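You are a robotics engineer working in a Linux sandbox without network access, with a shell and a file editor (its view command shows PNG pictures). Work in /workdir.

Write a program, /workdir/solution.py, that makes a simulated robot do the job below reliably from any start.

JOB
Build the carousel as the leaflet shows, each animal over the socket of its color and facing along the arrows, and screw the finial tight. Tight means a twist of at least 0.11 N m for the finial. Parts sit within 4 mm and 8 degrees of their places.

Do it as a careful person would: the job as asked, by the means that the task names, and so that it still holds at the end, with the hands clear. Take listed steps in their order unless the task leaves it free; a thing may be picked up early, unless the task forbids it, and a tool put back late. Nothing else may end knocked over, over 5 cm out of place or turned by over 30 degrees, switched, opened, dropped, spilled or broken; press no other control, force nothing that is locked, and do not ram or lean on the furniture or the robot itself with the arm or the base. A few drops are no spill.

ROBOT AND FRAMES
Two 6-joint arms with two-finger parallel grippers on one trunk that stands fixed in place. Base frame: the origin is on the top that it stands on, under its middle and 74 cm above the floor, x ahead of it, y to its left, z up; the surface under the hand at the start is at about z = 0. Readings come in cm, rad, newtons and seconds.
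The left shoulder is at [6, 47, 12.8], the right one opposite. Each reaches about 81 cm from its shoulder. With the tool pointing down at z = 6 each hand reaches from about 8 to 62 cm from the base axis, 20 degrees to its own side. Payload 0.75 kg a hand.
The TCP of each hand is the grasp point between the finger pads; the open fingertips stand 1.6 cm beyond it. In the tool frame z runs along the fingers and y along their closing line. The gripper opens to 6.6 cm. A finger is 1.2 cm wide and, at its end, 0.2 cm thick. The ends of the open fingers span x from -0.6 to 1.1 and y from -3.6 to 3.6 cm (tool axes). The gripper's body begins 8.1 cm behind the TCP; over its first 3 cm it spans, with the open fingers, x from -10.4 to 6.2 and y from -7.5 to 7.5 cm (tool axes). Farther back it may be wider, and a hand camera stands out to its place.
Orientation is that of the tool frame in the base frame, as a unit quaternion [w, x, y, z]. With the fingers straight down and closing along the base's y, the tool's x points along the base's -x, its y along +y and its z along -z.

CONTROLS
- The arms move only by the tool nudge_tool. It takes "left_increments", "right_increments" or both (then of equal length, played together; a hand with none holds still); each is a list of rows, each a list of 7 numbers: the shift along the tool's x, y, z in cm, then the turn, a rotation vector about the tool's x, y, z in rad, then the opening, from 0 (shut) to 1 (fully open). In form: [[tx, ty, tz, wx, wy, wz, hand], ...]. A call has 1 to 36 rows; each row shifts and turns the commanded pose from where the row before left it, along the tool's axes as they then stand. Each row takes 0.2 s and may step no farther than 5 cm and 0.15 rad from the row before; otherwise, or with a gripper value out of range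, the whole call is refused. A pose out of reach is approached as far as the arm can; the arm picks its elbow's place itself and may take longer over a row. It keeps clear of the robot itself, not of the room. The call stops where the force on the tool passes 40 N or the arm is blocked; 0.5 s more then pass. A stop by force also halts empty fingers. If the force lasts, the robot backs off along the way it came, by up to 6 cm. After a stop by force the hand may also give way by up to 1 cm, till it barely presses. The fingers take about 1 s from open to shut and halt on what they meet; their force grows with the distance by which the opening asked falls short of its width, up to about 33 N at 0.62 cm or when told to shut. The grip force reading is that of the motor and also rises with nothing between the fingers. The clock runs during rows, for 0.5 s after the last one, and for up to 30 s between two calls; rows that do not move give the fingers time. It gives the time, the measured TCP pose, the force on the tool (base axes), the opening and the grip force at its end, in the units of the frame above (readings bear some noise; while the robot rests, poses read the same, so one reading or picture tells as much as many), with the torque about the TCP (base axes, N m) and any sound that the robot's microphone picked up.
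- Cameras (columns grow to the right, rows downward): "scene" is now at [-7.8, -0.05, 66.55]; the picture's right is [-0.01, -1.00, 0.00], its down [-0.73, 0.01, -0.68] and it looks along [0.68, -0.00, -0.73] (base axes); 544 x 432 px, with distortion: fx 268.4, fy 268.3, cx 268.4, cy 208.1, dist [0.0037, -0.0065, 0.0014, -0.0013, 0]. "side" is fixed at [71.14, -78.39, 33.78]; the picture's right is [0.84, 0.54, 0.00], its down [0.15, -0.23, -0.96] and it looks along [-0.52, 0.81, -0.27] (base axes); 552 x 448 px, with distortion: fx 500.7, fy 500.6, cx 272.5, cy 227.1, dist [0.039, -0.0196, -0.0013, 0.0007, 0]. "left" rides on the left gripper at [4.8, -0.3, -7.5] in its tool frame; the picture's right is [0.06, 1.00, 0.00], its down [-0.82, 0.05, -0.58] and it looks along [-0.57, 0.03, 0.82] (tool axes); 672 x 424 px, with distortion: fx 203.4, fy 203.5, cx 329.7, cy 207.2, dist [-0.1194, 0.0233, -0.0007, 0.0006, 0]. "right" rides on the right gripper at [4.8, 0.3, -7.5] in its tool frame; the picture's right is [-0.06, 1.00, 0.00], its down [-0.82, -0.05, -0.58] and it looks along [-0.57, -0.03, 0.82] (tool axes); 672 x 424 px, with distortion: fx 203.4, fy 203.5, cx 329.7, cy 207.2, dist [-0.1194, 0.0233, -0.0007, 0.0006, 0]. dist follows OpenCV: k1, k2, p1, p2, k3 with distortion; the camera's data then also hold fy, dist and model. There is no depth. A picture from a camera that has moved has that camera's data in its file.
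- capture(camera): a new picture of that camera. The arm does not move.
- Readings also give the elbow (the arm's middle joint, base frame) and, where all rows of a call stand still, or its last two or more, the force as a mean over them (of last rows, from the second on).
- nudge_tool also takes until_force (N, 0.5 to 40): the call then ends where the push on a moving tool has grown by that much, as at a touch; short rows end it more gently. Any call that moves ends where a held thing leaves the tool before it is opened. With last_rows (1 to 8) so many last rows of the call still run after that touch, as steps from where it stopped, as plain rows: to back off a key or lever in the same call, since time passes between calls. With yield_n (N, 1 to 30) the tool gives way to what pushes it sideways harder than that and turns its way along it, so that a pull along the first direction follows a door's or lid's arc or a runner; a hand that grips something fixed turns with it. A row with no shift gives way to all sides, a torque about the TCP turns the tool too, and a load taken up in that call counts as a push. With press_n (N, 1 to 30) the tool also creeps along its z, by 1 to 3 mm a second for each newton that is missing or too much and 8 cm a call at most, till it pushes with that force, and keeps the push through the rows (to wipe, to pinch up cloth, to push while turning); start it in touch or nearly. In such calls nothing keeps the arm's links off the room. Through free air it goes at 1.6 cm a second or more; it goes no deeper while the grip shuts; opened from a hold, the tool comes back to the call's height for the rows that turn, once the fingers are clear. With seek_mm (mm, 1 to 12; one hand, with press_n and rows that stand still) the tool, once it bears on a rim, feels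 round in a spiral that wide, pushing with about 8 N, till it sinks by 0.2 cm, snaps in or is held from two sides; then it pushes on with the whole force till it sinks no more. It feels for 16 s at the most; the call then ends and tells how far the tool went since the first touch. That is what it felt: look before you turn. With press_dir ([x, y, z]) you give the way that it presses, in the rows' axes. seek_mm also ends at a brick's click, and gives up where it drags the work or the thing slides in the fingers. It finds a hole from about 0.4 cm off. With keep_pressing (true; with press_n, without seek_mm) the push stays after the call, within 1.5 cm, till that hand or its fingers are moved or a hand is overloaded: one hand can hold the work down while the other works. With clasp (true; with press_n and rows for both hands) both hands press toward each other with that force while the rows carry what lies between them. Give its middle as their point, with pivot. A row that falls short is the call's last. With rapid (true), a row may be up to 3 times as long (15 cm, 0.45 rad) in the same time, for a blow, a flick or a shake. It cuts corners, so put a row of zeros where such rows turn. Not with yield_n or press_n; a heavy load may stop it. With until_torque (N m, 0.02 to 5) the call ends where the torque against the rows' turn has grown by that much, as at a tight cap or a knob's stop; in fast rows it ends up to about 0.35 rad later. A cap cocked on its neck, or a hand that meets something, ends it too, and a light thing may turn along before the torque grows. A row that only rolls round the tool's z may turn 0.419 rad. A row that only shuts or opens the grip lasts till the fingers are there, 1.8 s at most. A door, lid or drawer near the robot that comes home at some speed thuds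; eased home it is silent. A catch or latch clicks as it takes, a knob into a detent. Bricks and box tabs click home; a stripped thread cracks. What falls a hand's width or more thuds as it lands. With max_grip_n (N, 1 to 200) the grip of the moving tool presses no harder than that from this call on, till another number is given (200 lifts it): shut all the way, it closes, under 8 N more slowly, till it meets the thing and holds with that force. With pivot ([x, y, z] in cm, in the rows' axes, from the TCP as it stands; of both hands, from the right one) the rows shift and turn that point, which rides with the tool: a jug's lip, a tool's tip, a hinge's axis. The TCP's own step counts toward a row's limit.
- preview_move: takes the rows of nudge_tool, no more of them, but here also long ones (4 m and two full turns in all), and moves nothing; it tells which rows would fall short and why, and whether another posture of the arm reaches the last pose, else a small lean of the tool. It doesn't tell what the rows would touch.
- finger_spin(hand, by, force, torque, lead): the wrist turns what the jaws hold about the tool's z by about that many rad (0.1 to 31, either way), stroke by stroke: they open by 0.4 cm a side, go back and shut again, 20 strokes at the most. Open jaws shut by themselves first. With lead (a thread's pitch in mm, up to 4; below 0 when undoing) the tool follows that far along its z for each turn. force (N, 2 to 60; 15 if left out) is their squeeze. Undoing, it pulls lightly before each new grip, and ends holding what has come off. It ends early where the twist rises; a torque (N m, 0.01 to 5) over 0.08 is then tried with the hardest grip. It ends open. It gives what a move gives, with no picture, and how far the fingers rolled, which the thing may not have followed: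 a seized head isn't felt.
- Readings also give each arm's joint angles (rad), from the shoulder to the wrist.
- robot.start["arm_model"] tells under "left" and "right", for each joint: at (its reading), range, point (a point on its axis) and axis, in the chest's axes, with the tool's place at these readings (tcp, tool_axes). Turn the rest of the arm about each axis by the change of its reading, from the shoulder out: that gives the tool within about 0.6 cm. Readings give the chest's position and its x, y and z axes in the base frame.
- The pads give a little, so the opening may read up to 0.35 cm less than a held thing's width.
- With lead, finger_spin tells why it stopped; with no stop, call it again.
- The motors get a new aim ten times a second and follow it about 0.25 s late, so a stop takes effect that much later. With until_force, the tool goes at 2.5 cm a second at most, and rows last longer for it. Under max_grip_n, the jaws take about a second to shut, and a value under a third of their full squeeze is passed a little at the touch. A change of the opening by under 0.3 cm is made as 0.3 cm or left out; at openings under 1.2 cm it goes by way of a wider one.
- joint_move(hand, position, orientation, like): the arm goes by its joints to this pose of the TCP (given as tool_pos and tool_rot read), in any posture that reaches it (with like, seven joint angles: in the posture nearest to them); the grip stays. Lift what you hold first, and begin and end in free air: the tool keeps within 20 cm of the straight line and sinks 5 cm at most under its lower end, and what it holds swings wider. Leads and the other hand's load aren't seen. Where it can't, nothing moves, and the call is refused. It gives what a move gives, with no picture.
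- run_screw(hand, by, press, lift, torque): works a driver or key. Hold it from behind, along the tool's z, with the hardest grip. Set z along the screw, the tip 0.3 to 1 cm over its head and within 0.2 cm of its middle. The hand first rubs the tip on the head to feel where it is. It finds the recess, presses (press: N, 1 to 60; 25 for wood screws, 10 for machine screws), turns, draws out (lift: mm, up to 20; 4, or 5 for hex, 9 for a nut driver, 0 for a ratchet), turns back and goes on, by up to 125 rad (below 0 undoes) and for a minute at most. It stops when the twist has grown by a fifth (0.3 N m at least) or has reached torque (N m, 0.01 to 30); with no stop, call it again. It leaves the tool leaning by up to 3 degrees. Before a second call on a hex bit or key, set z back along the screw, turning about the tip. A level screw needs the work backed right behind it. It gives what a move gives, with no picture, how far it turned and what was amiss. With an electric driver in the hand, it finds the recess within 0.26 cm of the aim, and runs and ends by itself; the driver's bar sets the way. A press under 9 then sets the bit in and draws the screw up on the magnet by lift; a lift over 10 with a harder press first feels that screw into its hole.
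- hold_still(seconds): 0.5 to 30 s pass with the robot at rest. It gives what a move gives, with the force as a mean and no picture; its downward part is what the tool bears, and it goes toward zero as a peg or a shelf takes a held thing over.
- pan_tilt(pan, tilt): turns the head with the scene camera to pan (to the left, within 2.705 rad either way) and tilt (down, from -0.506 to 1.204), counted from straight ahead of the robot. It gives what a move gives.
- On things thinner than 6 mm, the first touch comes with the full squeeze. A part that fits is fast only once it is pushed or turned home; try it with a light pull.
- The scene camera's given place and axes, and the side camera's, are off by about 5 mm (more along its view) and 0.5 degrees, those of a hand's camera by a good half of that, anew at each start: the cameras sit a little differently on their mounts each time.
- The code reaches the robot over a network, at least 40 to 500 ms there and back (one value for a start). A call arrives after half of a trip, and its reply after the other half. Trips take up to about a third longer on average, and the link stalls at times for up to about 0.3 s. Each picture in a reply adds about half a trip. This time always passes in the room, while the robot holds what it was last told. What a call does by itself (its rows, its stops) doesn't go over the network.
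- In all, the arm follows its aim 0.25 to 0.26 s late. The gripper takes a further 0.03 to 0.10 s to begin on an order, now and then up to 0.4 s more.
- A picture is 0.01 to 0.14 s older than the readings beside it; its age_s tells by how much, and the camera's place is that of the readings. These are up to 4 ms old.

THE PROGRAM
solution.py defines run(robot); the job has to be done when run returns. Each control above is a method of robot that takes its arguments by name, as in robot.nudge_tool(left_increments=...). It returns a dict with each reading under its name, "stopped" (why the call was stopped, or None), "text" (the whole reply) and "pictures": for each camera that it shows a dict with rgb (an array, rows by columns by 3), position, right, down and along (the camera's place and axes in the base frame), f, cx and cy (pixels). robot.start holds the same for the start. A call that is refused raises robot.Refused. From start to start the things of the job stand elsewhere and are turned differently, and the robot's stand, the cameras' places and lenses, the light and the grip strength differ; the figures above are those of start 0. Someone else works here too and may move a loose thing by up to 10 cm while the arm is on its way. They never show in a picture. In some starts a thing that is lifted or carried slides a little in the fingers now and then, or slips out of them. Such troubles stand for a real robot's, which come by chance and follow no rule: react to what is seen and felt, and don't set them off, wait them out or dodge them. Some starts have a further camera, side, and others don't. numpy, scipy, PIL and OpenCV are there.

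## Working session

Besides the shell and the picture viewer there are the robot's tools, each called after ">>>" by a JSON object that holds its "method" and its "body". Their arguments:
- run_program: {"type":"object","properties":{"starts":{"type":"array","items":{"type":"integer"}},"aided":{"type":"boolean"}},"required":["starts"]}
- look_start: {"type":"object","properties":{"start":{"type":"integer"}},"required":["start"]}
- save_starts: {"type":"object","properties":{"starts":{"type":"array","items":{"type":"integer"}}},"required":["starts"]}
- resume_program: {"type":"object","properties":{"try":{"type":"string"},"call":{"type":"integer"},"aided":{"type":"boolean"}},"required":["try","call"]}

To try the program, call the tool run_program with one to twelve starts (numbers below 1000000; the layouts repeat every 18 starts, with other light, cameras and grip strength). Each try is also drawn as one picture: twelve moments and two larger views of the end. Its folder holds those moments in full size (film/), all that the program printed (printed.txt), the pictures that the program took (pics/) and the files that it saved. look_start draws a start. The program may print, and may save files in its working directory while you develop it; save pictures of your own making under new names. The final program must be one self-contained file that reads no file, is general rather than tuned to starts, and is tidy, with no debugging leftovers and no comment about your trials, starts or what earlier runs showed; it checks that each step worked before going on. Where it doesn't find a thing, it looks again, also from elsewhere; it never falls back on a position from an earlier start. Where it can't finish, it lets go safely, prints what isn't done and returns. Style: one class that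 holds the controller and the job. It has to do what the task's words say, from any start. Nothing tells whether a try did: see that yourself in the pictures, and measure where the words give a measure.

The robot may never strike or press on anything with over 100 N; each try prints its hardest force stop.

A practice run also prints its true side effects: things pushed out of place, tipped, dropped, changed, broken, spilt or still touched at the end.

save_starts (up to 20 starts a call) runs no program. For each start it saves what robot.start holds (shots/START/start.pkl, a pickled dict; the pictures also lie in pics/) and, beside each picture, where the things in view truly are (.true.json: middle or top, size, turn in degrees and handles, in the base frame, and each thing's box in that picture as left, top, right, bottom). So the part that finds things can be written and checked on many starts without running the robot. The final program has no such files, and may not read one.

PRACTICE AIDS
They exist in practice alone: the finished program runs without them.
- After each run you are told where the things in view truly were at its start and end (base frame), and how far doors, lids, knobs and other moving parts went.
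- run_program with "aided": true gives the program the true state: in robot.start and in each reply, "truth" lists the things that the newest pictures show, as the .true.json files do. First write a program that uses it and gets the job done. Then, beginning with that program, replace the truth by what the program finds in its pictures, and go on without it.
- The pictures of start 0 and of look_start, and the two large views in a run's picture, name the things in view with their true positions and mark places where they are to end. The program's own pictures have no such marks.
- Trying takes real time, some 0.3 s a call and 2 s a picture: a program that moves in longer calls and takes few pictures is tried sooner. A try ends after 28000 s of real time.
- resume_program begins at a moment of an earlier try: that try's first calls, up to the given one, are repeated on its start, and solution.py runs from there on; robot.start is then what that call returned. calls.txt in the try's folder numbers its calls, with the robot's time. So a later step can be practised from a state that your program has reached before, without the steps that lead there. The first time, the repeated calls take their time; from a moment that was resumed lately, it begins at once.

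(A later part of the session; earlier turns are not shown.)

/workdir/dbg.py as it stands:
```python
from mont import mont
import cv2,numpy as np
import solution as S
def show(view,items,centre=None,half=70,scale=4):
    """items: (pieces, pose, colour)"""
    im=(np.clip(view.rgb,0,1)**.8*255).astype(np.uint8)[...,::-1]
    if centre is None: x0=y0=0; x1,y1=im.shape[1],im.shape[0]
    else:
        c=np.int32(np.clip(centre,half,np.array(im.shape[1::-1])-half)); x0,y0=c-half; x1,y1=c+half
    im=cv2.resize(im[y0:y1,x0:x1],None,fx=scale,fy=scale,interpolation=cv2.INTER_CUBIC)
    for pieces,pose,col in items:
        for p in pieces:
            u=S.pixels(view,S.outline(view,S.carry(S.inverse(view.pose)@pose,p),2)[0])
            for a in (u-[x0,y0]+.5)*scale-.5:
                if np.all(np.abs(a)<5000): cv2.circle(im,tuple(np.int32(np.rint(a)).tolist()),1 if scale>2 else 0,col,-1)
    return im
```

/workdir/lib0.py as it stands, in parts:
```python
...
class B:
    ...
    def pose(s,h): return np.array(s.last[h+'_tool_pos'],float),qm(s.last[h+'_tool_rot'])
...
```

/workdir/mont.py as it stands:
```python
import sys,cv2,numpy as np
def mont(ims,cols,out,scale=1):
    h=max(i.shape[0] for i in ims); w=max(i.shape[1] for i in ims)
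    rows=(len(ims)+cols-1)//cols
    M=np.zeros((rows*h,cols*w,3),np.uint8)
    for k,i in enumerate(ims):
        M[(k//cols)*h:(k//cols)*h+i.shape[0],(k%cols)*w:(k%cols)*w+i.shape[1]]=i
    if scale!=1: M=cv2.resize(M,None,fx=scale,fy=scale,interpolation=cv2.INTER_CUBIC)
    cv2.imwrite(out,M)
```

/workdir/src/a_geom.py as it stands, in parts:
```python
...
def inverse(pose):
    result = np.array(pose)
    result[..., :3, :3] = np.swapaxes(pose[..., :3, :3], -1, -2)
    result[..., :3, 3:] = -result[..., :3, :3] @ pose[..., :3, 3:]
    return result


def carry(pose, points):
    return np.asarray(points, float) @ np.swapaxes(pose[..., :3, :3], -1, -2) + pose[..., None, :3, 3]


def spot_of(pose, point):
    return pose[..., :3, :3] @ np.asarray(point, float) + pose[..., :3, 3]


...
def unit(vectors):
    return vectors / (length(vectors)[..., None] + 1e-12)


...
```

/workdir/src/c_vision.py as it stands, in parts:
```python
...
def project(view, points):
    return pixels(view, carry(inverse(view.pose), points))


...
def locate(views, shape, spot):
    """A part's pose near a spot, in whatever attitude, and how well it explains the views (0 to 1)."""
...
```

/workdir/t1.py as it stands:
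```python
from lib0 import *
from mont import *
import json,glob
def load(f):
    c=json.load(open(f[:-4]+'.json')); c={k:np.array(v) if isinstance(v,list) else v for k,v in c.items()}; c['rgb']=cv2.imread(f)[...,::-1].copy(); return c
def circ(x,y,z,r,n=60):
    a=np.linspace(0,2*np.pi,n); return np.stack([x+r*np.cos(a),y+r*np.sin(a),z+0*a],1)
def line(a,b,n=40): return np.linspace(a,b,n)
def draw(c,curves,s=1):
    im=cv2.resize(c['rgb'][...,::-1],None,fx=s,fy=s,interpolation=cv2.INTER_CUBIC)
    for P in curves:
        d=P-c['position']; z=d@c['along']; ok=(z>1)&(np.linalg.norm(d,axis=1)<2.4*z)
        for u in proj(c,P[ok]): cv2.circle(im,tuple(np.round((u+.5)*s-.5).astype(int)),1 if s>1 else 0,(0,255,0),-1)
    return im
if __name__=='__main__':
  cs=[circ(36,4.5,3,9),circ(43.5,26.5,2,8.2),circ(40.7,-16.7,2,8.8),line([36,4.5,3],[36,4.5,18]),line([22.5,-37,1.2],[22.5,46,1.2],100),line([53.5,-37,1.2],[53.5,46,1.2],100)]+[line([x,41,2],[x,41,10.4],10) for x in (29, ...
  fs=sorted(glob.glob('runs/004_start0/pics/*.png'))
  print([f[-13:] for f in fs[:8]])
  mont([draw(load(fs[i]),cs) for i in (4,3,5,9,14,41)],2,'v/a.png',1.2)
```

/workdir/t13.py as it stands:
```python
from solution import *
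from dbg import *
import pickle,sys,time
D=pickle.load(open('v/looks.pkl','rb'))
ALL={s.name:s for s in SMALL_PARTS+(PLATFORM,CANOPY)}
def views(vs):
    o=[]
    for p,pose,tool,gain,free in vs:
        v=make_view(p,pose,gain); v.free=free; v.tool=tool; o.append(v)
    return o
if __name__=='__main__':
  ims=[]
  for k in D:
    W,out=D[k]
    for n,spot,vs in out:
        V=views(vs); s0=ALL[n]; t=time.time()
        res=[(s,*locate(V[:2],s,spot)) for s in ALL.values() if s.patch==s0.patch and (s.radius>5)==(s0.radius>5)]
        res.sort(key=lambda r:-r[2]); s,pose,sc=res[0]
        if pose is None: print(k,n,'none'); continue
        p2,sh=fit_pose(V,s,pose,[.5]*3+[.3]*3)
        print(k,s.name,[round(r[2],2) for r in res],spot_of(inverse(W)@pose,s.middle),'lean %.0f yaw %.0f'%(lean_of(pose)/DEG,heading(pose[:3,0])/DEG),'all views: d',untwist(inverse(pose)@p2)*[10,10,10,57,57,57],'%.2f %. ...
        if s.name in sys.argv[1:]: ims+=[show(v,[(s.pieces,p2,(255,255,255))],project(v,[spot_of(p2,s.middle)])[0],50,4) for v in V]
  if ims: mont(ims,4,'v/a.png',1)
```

View /workdir/v/a.png

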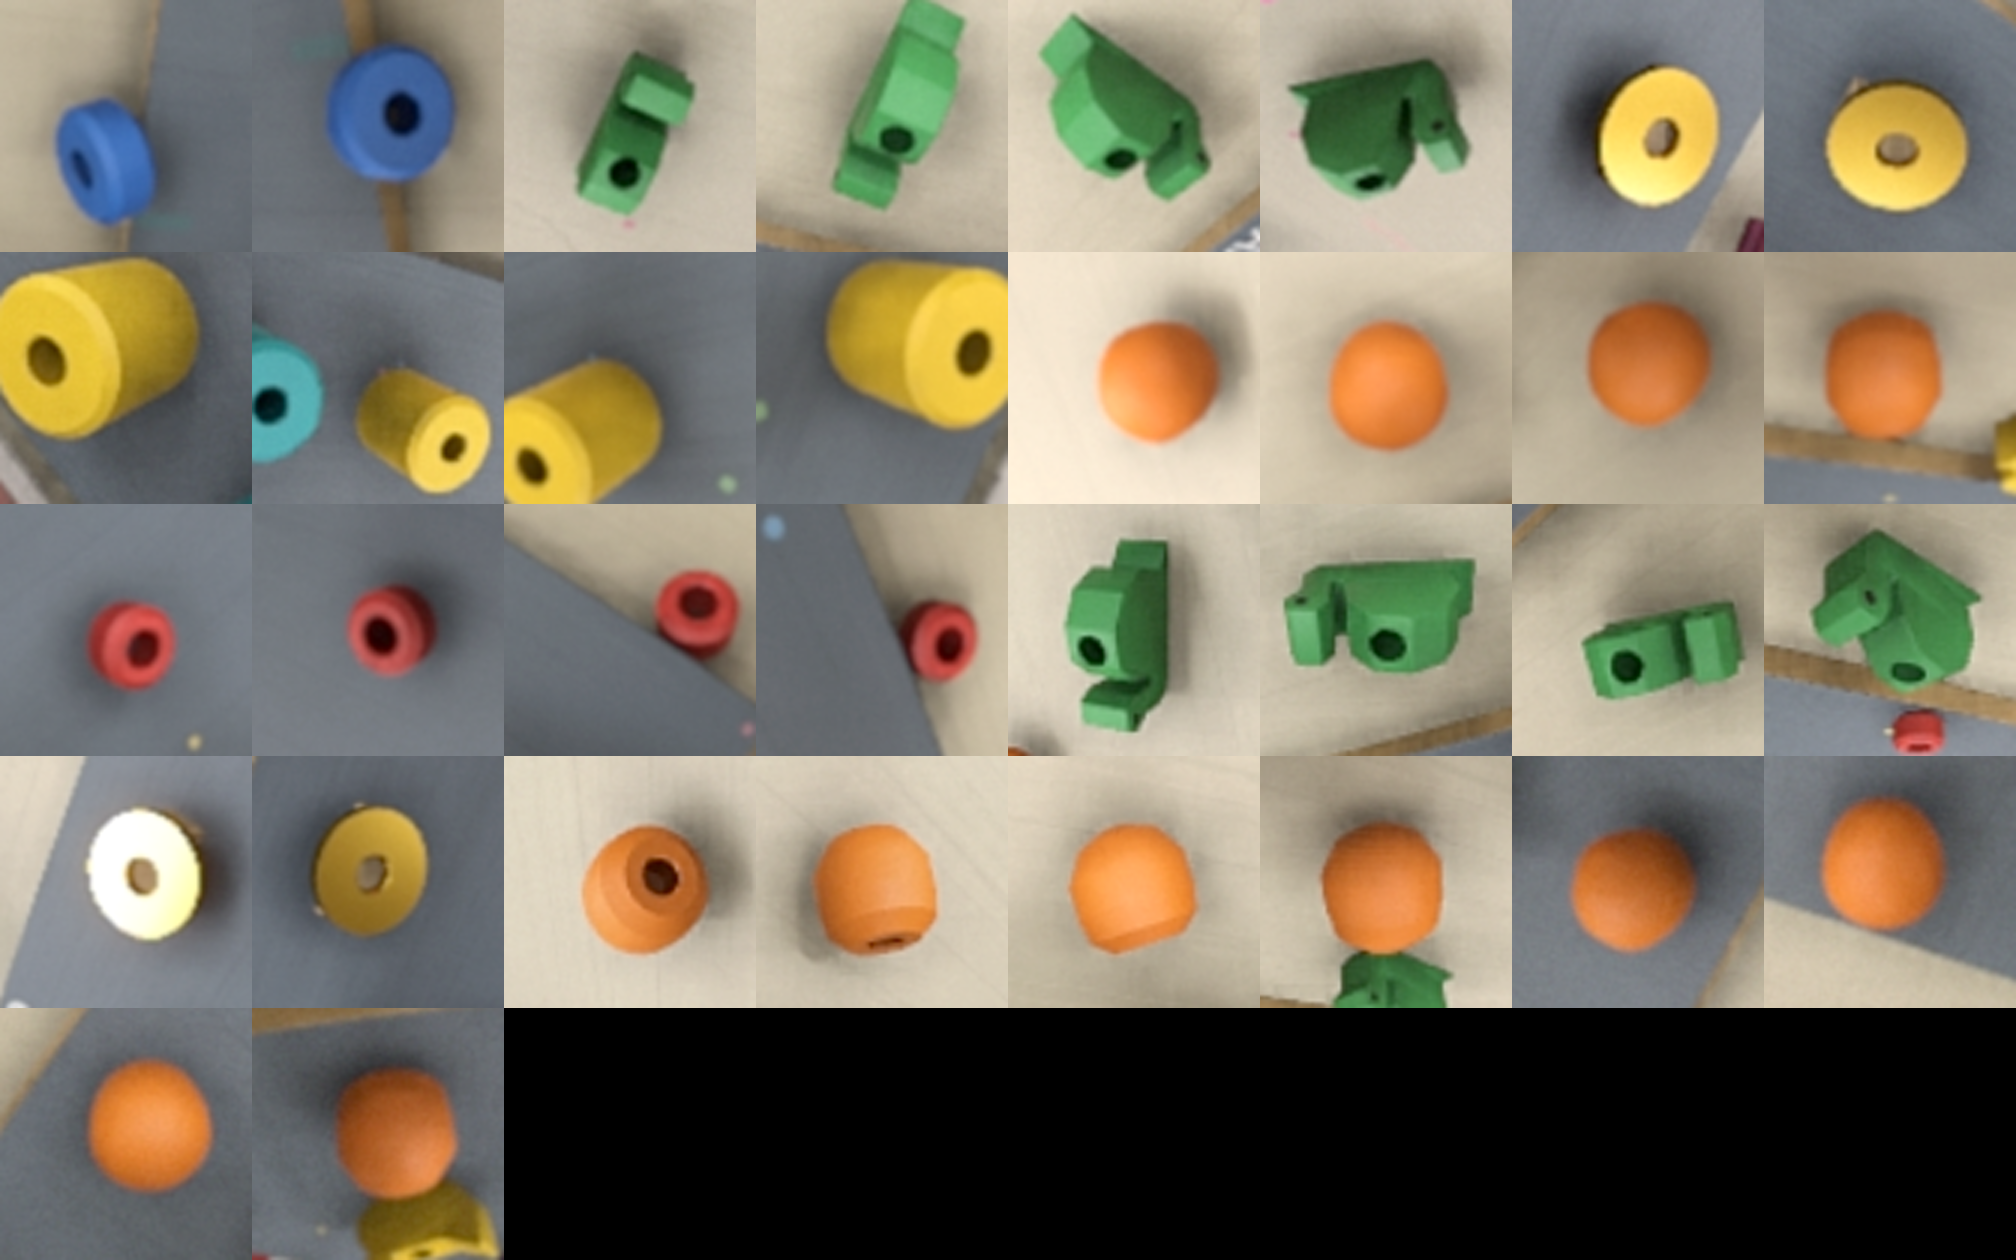

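```bash
cd /workdir && ls runs/006_start{8,7,2}/pics/*left.png runs/006_start{8,7,2}/pics/*right.png | tr '\n' ' '; cat > t15.py <<'E'
from t13 import *
import glob
from t1 import load
def rect(v,pose,sc=70):
    c=spot_of(inverse(pose),v.pose[:3,3]); y=.8*np.sign(c[1])
    X,Zz=np.meshgrid(np.arange(-3.5,3.5,1/sc),np.arange(4.3,-.5,-1/sc))
    u=project(v,carry(pose,np.stack([X.ravel(),0*X.ravel()+y,Zz.ravel()],1))).reshape(*X.shape,2)
    im=(np.clip(cv2.remap(v.rgb,np.float32(u),None,cv2.INTER_CUBIC),0,1)**.6*255).astype(np.uint8)[...,::-1].copy()
    for x in range(-3,4):
        for z in range(0,5): cv2.circle(im,(int((x+3.5)*sc),int((4.3-z)*sc)),2,(0,0,255) if x==0 else (255,255,255),-1)
    return im,abs(unit(c)[1])
if __name__=='__main__':
  res={}
  for k in D:
    for n,spot,vs in D[k][1]:
        s=ALL[n]
        if s.rounded: continue
        V=views(vs); pose,sc=locate(V,s,spot)
        if pose is None: continue
        for v in V: res.setdefault(n,[]).append(rect(v,pose))
  ims=[]
  for n in res: ims+=[a for a,b in sorted(res[n],key=lambda r:-r[1])[:3]]; print(n,sorted(round(r[1],2) for r in res[n]))
  mont(ims,3,'v/a.png',1)
E
python3 t15.py
```

```text
runs/006_start2/pics/000_left.png runs/006_start2/pics/000_right.png runs/006_start2/pics/006_right.png runs/006_start2/pics/008_right.png runs/006_start2/pics/010_right.png runs/006_start2/pics/017_right.png runs/006_start2/pics/025_right.png runs/006_start7/pics/000_left.png runs/006_start7/pics/000_right.png runs/006_start7/pics/005_left.png runs/006_start7/pics/008_left.png runs/006_start7/pics/010_left.png runs/006_start8/pics/000_left.png runs/006_start8/pics/000_right.png runs/006_start8/pics/005_right.png runs/006_start8/pics/009_right.png runs/006_start8/pics/012_right.png runs/006_start8/pics/020_left.png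 runs/006_start8/pics/022_left.png runs/006_start8/pics/026_left.png runs/006_start8/pics/031_left.png runs/006_start8/pics/033_left.png runs/006_start8/pics/037_left.png whale [np.float64(0.55), np.float64(0.61), np.float64(0.82), np.float64(0.85), np.float64(0.86), np.float64(0.88), np.float64(0.92), np.float64(0.94)]
snail [np.float64(0.16), np.float64(0.16), np.float64(0.19), np.float64(0.43), np.float64(0.47), np.float64(0.51), np.float64(0.53), np.float64(0.75)]
duck [np.float64(0.02), np.float64(0.24), np.float64(0.43), np.float64(0.52), np.float64(0.7), np.float64(0.84), np.float64(0.85), np.float64(0.96)]
rabbit [np.float64(0.07), np.float64(0.12), np.float64(0.18), np.float64(0.44), np.float64(0.45), np.float64(0.46), np.float64(0.48), np.float64(0.49)]
```

View /workdir/v/a.png

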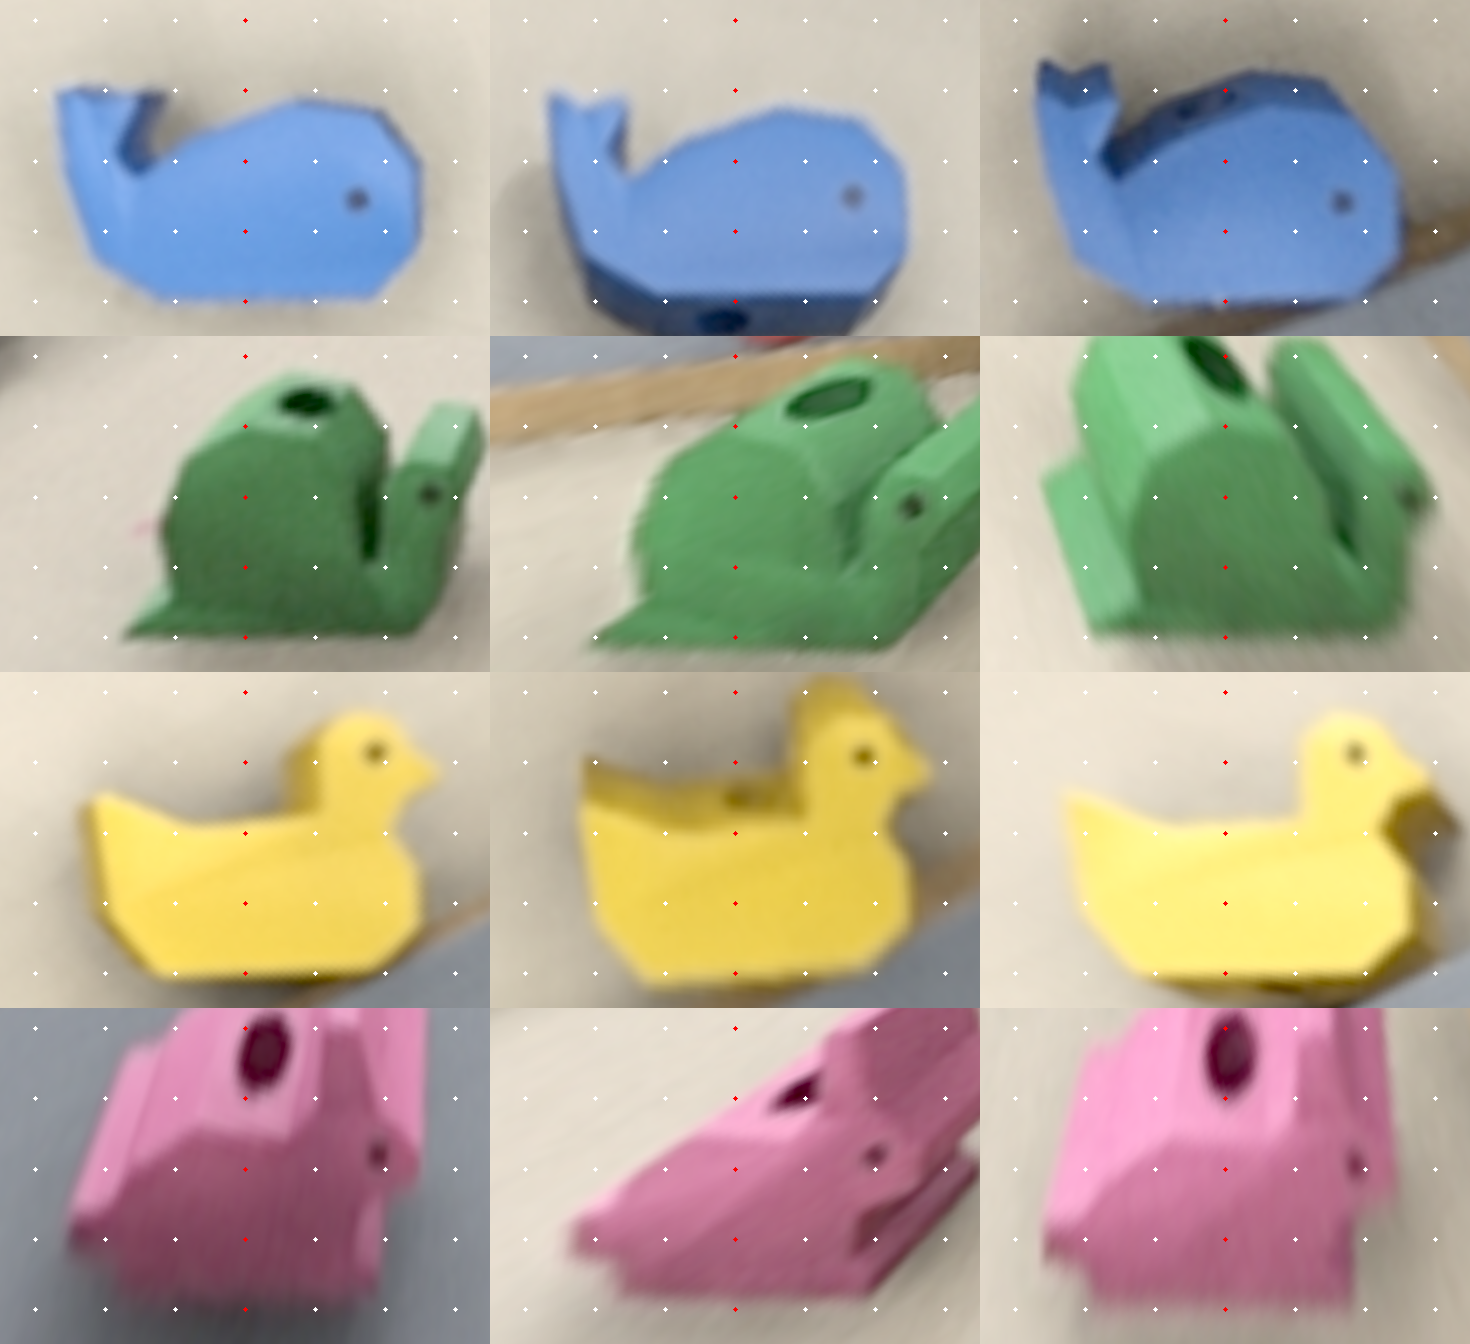

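```bash
cd /workdir && ls && wc -l src/* dev/*
```

```text
build.py
cal0.pkl
cal3.pkl
dbg.py
dev
lib0.py
mock0.py
mont.py
pics
replay.py
runs
shots
solution.py
src
start0
t.py
t1.py
t10.py
t11.py
t12.py
t13.py
t14.py
t15.py
t2.py
t3.py
t4.py
t5.py
t6.py
t7.py
t8.py
t9.py
v
  130 src/a_geom.py
  144 src/b_parts.py
  326 src/c_vision.py
  289 src/d_motion.py
  127 src/e_find.py
   32 dev/base0.py
   10 dev/e1.py
   17 dev/e2.py
    9 dev/guard.py
   23 dev/harness.py
   42 dev/kin.py
   52 dev/vis0.py
 1201 total
```

```bash
cd /workdir && cat src/a_geom.py src/b_parts.py
```

```text
"""Builds the toy carousel with two arms, guided by the head and hand cameras.

Lengths are in cm and angles in rad. Poses are 4x4 matrices, alone or in stacks.
"""
from itertools import product
from types import SimpleNamespace

import cv2
import numpy as np
from scipy.optimize import least_squares
from scipy.spatial import ConvexHull
from scipy.spatial.transform import Rotation

# ------------------------------------------------------------------ geometry

X, Y, Z = 0, 1, 2
DEG = np.pi / 180
UP = np.array([0.0, 0.0, 1.0])


def turn(axis, angle):
    angle = np.asarray(angle, float)
    pose = np.tile(np.eye(4), angle.shape + (1, 1))
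    i, j = (axis + 1) % 3, (axis + 2) % 3
    pose[..., i, i] = pose[..., j, j] = np.cos(angle)
    pose[..., j, i] = np.sin(angle)
    pose[..., i, j] = -np.sin(angle)
    return pose


def shift(offset):
    offset = np.asarray(offset, float)
    pose = np.tile(np.eye(4), offset.shape[:-1] + (1, 1))
    pose[..., :3, 3] = offset
    return pose


def twist(step):
    """The pose given by a shift and a rotation vector."""
    pose = shift(step[:3])
    pose[:3, :3] = Rotation.from_rotvec(step[3:6]).as_matrix()
    return pose


def untwist(pose):
    return np.r_[pose[:3, 3], Rotation.from_matrix(pose[:3, :3]).as_rotvec()]


def inverse(pose):
    result = np.array(pose)
    result[..., :3, :3] = np.swapaxes(pose[..., :3, :3], -1, -2)
    result[..., :3, 3:] = -result[..., :3, :3] @ pose[..., :3, 3:]
    return result


def carry(pose, points):
    return np.asarray(points, float) @ np.swapaxes(pose[..., :3, :3], -1, -2) + pose[..., None, :3, 3]


def spot_of(pose, point):
    return pose[..., :3, :3] @ np.asarray(point, float) + pose[..., :3, 3]


def length(vectors):
    return np.linalg.norm(vectors, axis=-1)


def unit(vectors):
    return vectors / (length(vectors)[..., None] + 1e-12)


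def wrap(angle):
    return (angle + np.pi) % (2 * np.pi) - np.pi


def heading(vector):
    return np.arctan2(vector[..., 1], vector[..., 0])


def lean_of(pose):
    return np.arccos(np.clip(pose[..., 2, 2], -1, 1))


def aim(azimuth, tilt, roll=np.pi):
    """A tool pointing down, then tilted toward an azimuth. At roll pi the camera is on top."""
    return turn(Z, azimuth) @ turn(Y, np.pi - np.asarray(tilt)) @ turn(Z, roll)


# ---------------------------------------------------------------- kinematics

UPPER_ARM, FOREARM, HAND = (5.955, 0, 30), 30.0, 19.99
UPPER_LENGTH, UPPER_BEND = np.hypot(5.955, 30), np.arctan2(5.955, 30)
LOWEST = np.array([-3.05, -1.81, 0.035, -3.05, 0.12, -3.05])
HIGHEST = np.array([3.05, 1.22, 3.1, 3.05, 2.199, 3.05])
WRIST_REACH = 60.0
CAMERA_MOUNT = {"left": shift([4.75, -0.28, -7.54]) @ turn(Z, -3.46 * DEG) @ turn(Y, -35 * DEG) @ turn(Z, 90 * DEG),
                "right": shift([4.75, 0.28, -7.54]) @ turn(Z, 3.46 * DEG) @ turn(Y, -35 * DEG) @ turn(Z, 90 * DEG)}


def forward(joints):
    """The tool's pose, counted from the shoulder."""
    q = np.moveaxis(joints, -1, 0)
    return (turn(Z, q[0]) @ turn(Y, q[1]) @ shift(UPPER_ARM) @ turn(Y, q[2]) @ shift(FOREARM * UP)
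            @ turn(Z, q[3]) @ turn(Y, q[4]) @ turn(Z, q[5]) @ shift(HAND * UP))


def bend(radius, height):
    """Shoulder and elbow angles that bring the wrist to a radius and a height."""
    cosine = (radius ** 2 + height ** 2 - UPPER_LENGTH ** 2 - FOREARM ** 2) / (2 * UPPER_LENGTH * FOREARM)
    elbow = np.arccos(np.clip(cosine, -1, 1))
    inner = np.arctan2(FOREARM * np.sin(elbow), UPPER_LENGTH + FOREARM * np.cos(elbow))
    return np.arctan2(radius, height) - inner - UPPER_BEND, elbow + UPPER_BEND


def unbend(joints):
    """The wrist's radius and height."""
    upper, fore = joints[..., 1] + UPPER_BEND, joints[..., 1] + joints[..., 2]
    return UPPER_LENGTH * np.sin(upper) + FOREARM * np.sin(fore), UPPER_LENGTH * np.cos(upper) + FOREARM * np.cos(fore)


def backward(pose):
    """Joint angles for a tool pose counted from the shoulder; a pose out of reach stretches the arm."""
    wrist = spot_of(pose, -HAND * UP)
    waist = heading(wrist)
    shoulder, elbow = bend(length(wrist[..., :2]), wrist[..., 2])
    rest = inverse(turn(Z, waist) @ turn(Y, shoulder + elbow)) @ pose
    return np.stack([waist, shoulder, elbow, heading(rest[..., :3, 2]), lean_of(rest),
                     np.arctan2(rest[..., 2, 1], -rest[..., 2, 0])], -1)


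# ------------------------------------------------------------------- the kit
# The world's origin lies on the table under the mast, with the axes of the work board.
# A part's origin is the lower end of its bore, with z along the bore and x toward an animal's nose.

BOARD_TOP, BASE_TOP, MAST_TOP = 1.2, 2.6, 19.9
SOCKET_CIRCLE, SOCKET_TOP = 5.8, 2.0
SOCKET_PAINTS = ("blue", "pink", "green", "yellow")


def lathe(profile, middle=(0, 0, 0), sides=28):
    """The corners of a convex turned piece, from (radius, height) pairs."""
    angles = np.arange(sides) * 2 * np.pi / sides
    return np.array([(r * np.cos(a), r * np.sin(a), z) for r, z in profile for a in angles]) + middle


def barrel(radius, height, chamfer):
    return lathe([(radius - chamfer, 0), (radius, chamfer), (radius, height - chamfer), (radius - chamfer, height)])


def slab(profile, thickness=1.6):
    return np.array([(x, y, z) for x, z in profile for y in (-thickness / 2, thickness / 2)])


def block(low, high):
    return np.array(list(product(*zip(low, high))), float)


def solid(corners, rounded=False, pose=np.eye(4)):
    """The box or upright cylinder around some corners, for keeping clear of them."""
    low, high = corners.min(0), corners.max(0)
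    return SimpleNamespace(pose=pose @ shift((low + high) / 2), half=(high - low) / 2, rounded=rounded)


def make_shape(name, coats, grip=None, rounded=True, two_ended=False, patch=None, count=1):
    """`coats` lists the convex pieces by paint; `grip` is the width between the pads and its heights."""
    pieces = [piece for coat in coats.values() for piece in coat]
    corners = np.concatenate(pieces)
    return SimpleNamespace(name=name, count=count, area=ConvexHull(corners).area / 4 if grip else 0,
                           coats=coats, patch=patch or next(iter(coats)), pieces=pieces, corners=corners,
                           middle=(corners.min(0) + corners.max(0)) / 2, height=corners[:, 2].max(),
                           radius=length(corners[:, :2]).max(), grip=grip, rounded=rounded, two_ended=two_ended)


def animal(name, paint, heights, *profiles):
    return make_shape(name, {paint: [slab(p) for p in profiles]}, (1.6, heights), rounded=False)


def socket_spot(paint):
    return spot_of(turn(Z, SOCKET_PAINTS.index(paint) * np.pi / 2), (SOCKET_CIRCLE, 0, 0))


BOARD = make_shape("board", {"board": [block((-12, -42, BOARD_TOP), (19, 42, BOARD_TOP))]})
BASE = make_shape("base", {"purple": [lathe([(8.5, BOARD_TOP), (8.5, BASE_TOP)], sides=64)]})
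MAST = make_shape("mast", {"": [lathe([(0.4, BASE_TOP), (0.4, MAST_TOP)])]})
WASHER = make_shape("washer", {"yellow": [barrel(1.6, 0.4, 0.02)]}, (3.2, (0.2,)), two_ended=True)
PLATFORM = make_shape("platform", {"wood": [lathe([(8.2, 0), (8.2, 0.6)], sides=64), lathe([(1.4, 0.6), (1.4, 3.0)])],
                                   **{paint: [lathe([(0.95, 0.6), (0.95, SOCKET_TOP)], socket_spot(paint))]
                                      for paint in SOCKET_PAINTS}}, (2.8, (2.1,)))
TEAL_DRUM = make_shape("teal drum", {"teal": [barrel(1.5, 3.6, 0.1)]}, (3.0, (1.8, 1.0, 2.6)), two_ended=True)
YELLOW_DRUM = make_shape("yellow drum", {"yellow": [barrel(1.5, 3.6, 0.1)]}, (3.0, (1.8, 1.0, 2.6)), two_ended=True)
POLE = make_shape("pole", {"white": [barrel(0.4, 9.2, 0.1)]}, (0.8, (4.6,)), two_ended=True, count=4)
SHORT_BEAD = make_shape("short bead", {"red": [barrel(0.95, 1.2, 0.1)]}, (1.9, (0.6,)), two_ended=True, count=2)
LONG_BEAD = make_shape("long bead", {"purple": [barrel(0.95, 2.8, 0.1)]}, (1.9, (1.4,)), two_ended=True, count=2)
CANOPY = make_shape("canopy", {"striped": [lathe([(8.8, 0), (8.8, 0.8), (1.3, 2.9)], sides=48),
                                           lathe([(1.3, 2.9), (1.3, 4.2)])]}, (2.6, (3.6,)), patch="red")
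RING = make_shape("crown ring", {"blue": [barrel(1.4, 1.2, 0.1)]}, (2.8, (0.6,)), two_ended=True)
FINIAL = make_shape("finial", {"orange": [lathe([(1.0, 0), (1.6, 0.7), (1.6, 1.9), (1.1, 2.7), (0.4, 3.0)])]}, (3.2, (1.3,)))
RABBIT = animal("rabbit", "pink", (1.3,),
                [(-1.9, 0), (1.6, 0), (1.65, 1.3), (0.6, 2.35), (-0.7, 2.4), (-1.7, 1.8), (-2.1, 1.2), (-2.1, 0.45)],
                [(0.6, 2.35), (1.65, 1.3), (2.35, 1.5), (2.45, 2.0), (2.25, 2.45), (1.9, 2.7), (0.95, 2.65)],
                [(0.95, 2.65), (1.9, 2.7), (1.55, 3.9), (1.1, 3.9)],
                [(-2.1, 1.2), (-2.65, 1.1), (-2.65, 0.6), (-2.1, 0.45)])
DUCK = animal("duck", "yellow", (1.2,),
              [(-1.4, 0), (1.8, 0), (2.5, 0.65), (2.45, 1.55), (2.0, 2.1), (-0.7, 2.1), (-2.15, 0.8)],
              [(0.9, 2.1), (2.0, 2.1), (2.85, 2.85), (2.0, 3.65), (1.25, 3.7), (0.85, 3.25)],
              [(-0.7, 2.1), (-1.95, 2.55), (-2.45, 2.4), (-2.15, 0.8)])
WHALE = animal("whale", "blue", (1.4,),
               [(-1.1, 0), (1.75, 0), (2.35, 0.65), (2.3, 1.9), (1.75, 2.65), (0.55, 2.8), (-0.75, 2.3), (-1.5, 1.75), (-2.15, 0.6)],
               [(-1.5, 1.75), (-1.8, 2.1), (-2.7, 3.0), (-2.6, 1.75), (-2.15, 0.6)],
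               [(-1.8, 2.1), (-1.4, 3.1), (-2.3, 2.6)])
SNAIL = animal("snail", "green", (1.4,),
               [(-1.1, 0.6), (1.4, 0.6), (1.4, 1.7), (1.0, 2.5), (0.3, 2.95), (-0.5, 2.9), (-1.15, 2.2), (-1.25, 1.2)],
               [(-1.6, 0), (2.4, 0), (2.7, 0.45), (2.65, 1.3), (1.4, 1.3), (-1.1, 0.6)],
               [(2.65, 1.3), (3.05, 1.6), (2.95, 2.15), (2.5, 2.35), (2.0, 2.1), (1.85, 1.3)])
SMALL_PARTS = (WASHER, TEAL_DRUM, YELLOW_DRUM, SHORT_BEAD, LONG_BEAD, RABBIT, DUCK, SNAIL, WHALE, RING, FINIAL)
LEAFLET = carry(shift([20.8, 0, 0]) @ turn(Y, -60 * DEG), block((0, -21, -0.5), (30, 22, 0)))
RACK_SPOTS = [(x, 36.5, BOARD_TOP) for x in (-5.5, 0.5, 6.5, 12.5)]
FIXTURES = [solid(block((-12, -42, -1), (19, 42, BOARD_TOP))), solid(BASE.corners, True), solid(MAST.corners, True),
            solid(block((-8, 35.3, 0), (15, 37.7, 3.2))), solid(block((-9.3, 11.7, 0), (-7.7, 13.3, 2.0))),
            solid(block((0, -21, -0.5), (30, 22, 0)), pose=shift([20.8, 0, 0]) @ turn(Y, -60 * DEG)),
            *(solid(block((8.3, -2, 0), (9.6, 2, 2.2)), pose=turn(Z, k * np.pi / 2 + np.pi / 4)) for k in range(4))]

# ---------------------------------------------------------------- the gripper

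# sections of a finger: z, x from and to, y from and to (counted from half the opening)
FINGER = np.array([(-8.0, -2.5, 2.8, 0.7, 3.0), (-6.0, -2.5, 2.8, 0.7, 2.6), (-4.0, -1.9, 2.1, 0.55, 1.8),
                   (-2.0, -1.25, 1.6, 0.3, 1.1), (0.0, -0.6, 1.1, 0.05, 0.4), (1.6, -0.25, 0.9, 0.0, 0.22)])
WIDEST = 6.6


def finger_balls():
    balls = []
    for z in (1.48, 0.9, 0.3, -0.4, -1.2, -2.1, -3.1, -4.2, -5.5, -7.0):
        back, front, inner, outer = (np.interp(z, FINGER[:, 0], FINGER[:, k]) for k in range(1, 5))
        radius = (outer - inner) / 2
        count = 3 if z > 0.5 else 4
        balls += [(x, inner + radius, z, radius) for x in np.linspace(back + radius, front - radius, count)]
    return np.array(balls)


FINGER_BALLS = finger_balls()
BODY_BALLS = np.array([(x, y, -9.8, 2.1) for x in (-1.6, 1.6) for y in np.linspace(-6.1, 6.1, 6)]
                      + [(4.8, y, z, 1.6) for y in (-0.4, 0.4) for z in (-7.7, -9.5)]
                      + [(x, y, z, 1.6) for x in (-7, -10.1) for y in (-1.1, 1.1) for z in (-10.5, -12.6)]
                      + [(-4.5, 0, -12, 2.5)] + [(0, 0, z, 4.2) for z in (-13, -16.5, -20)])


def hand_balls(opening):
    """Balls (x, y, z, radius) that cover the gripper."""
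    finger = FINGER_BALLS + [0, opening / 2, 0, 0]
    return np.concatenate([finger, finger * [1, -1, 1, 1], BODY_BALLS])


def finger_pieces(opening):
    rings = [np.array([(x, y + opening / 2, z) for x in (back, front) for y in (inner, outer)])
             for z, back, front, inner, outer in FINGER]
    return [np.concatenate(pair) * [1, side, 1] for pair in zip(rings, rings[1:]) for side in (1, -1)]


def distance(solids, points, horizon=9.0):
    """How far points are from the table and the solids, up to a horizon."""
    flat = points.reshape(-1, 3)
    nearest = np.minimum(flat[:, 2], horizon)
    low, high = flat.min(0), flat.max(0)
    for body in solids:
        middle, extent = body.pose[:3, 3], np.abs(body.pose[:3, :3]) @ body.half + horizon
        if np.all((middle + extent > low) & (middle - extent < high)):
            near = np.flatnonzero(np.all(np.abs(flat - middle) < extent, 1))
            local = np.abs((flat[near] - middle) @ body.pose[:3, :3])
            gaps = np.c_[length(local[:, :2]), local[:, 2]] - body.half[::2] if body.rounded else local - body.half
            nearest[near] = np.minimum(nearest[near], length(np.maximum(gaps, 0)) + np.minimum(gaps.max(1), 0))
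    return nearest.reshape(points.shape[:-1])
```

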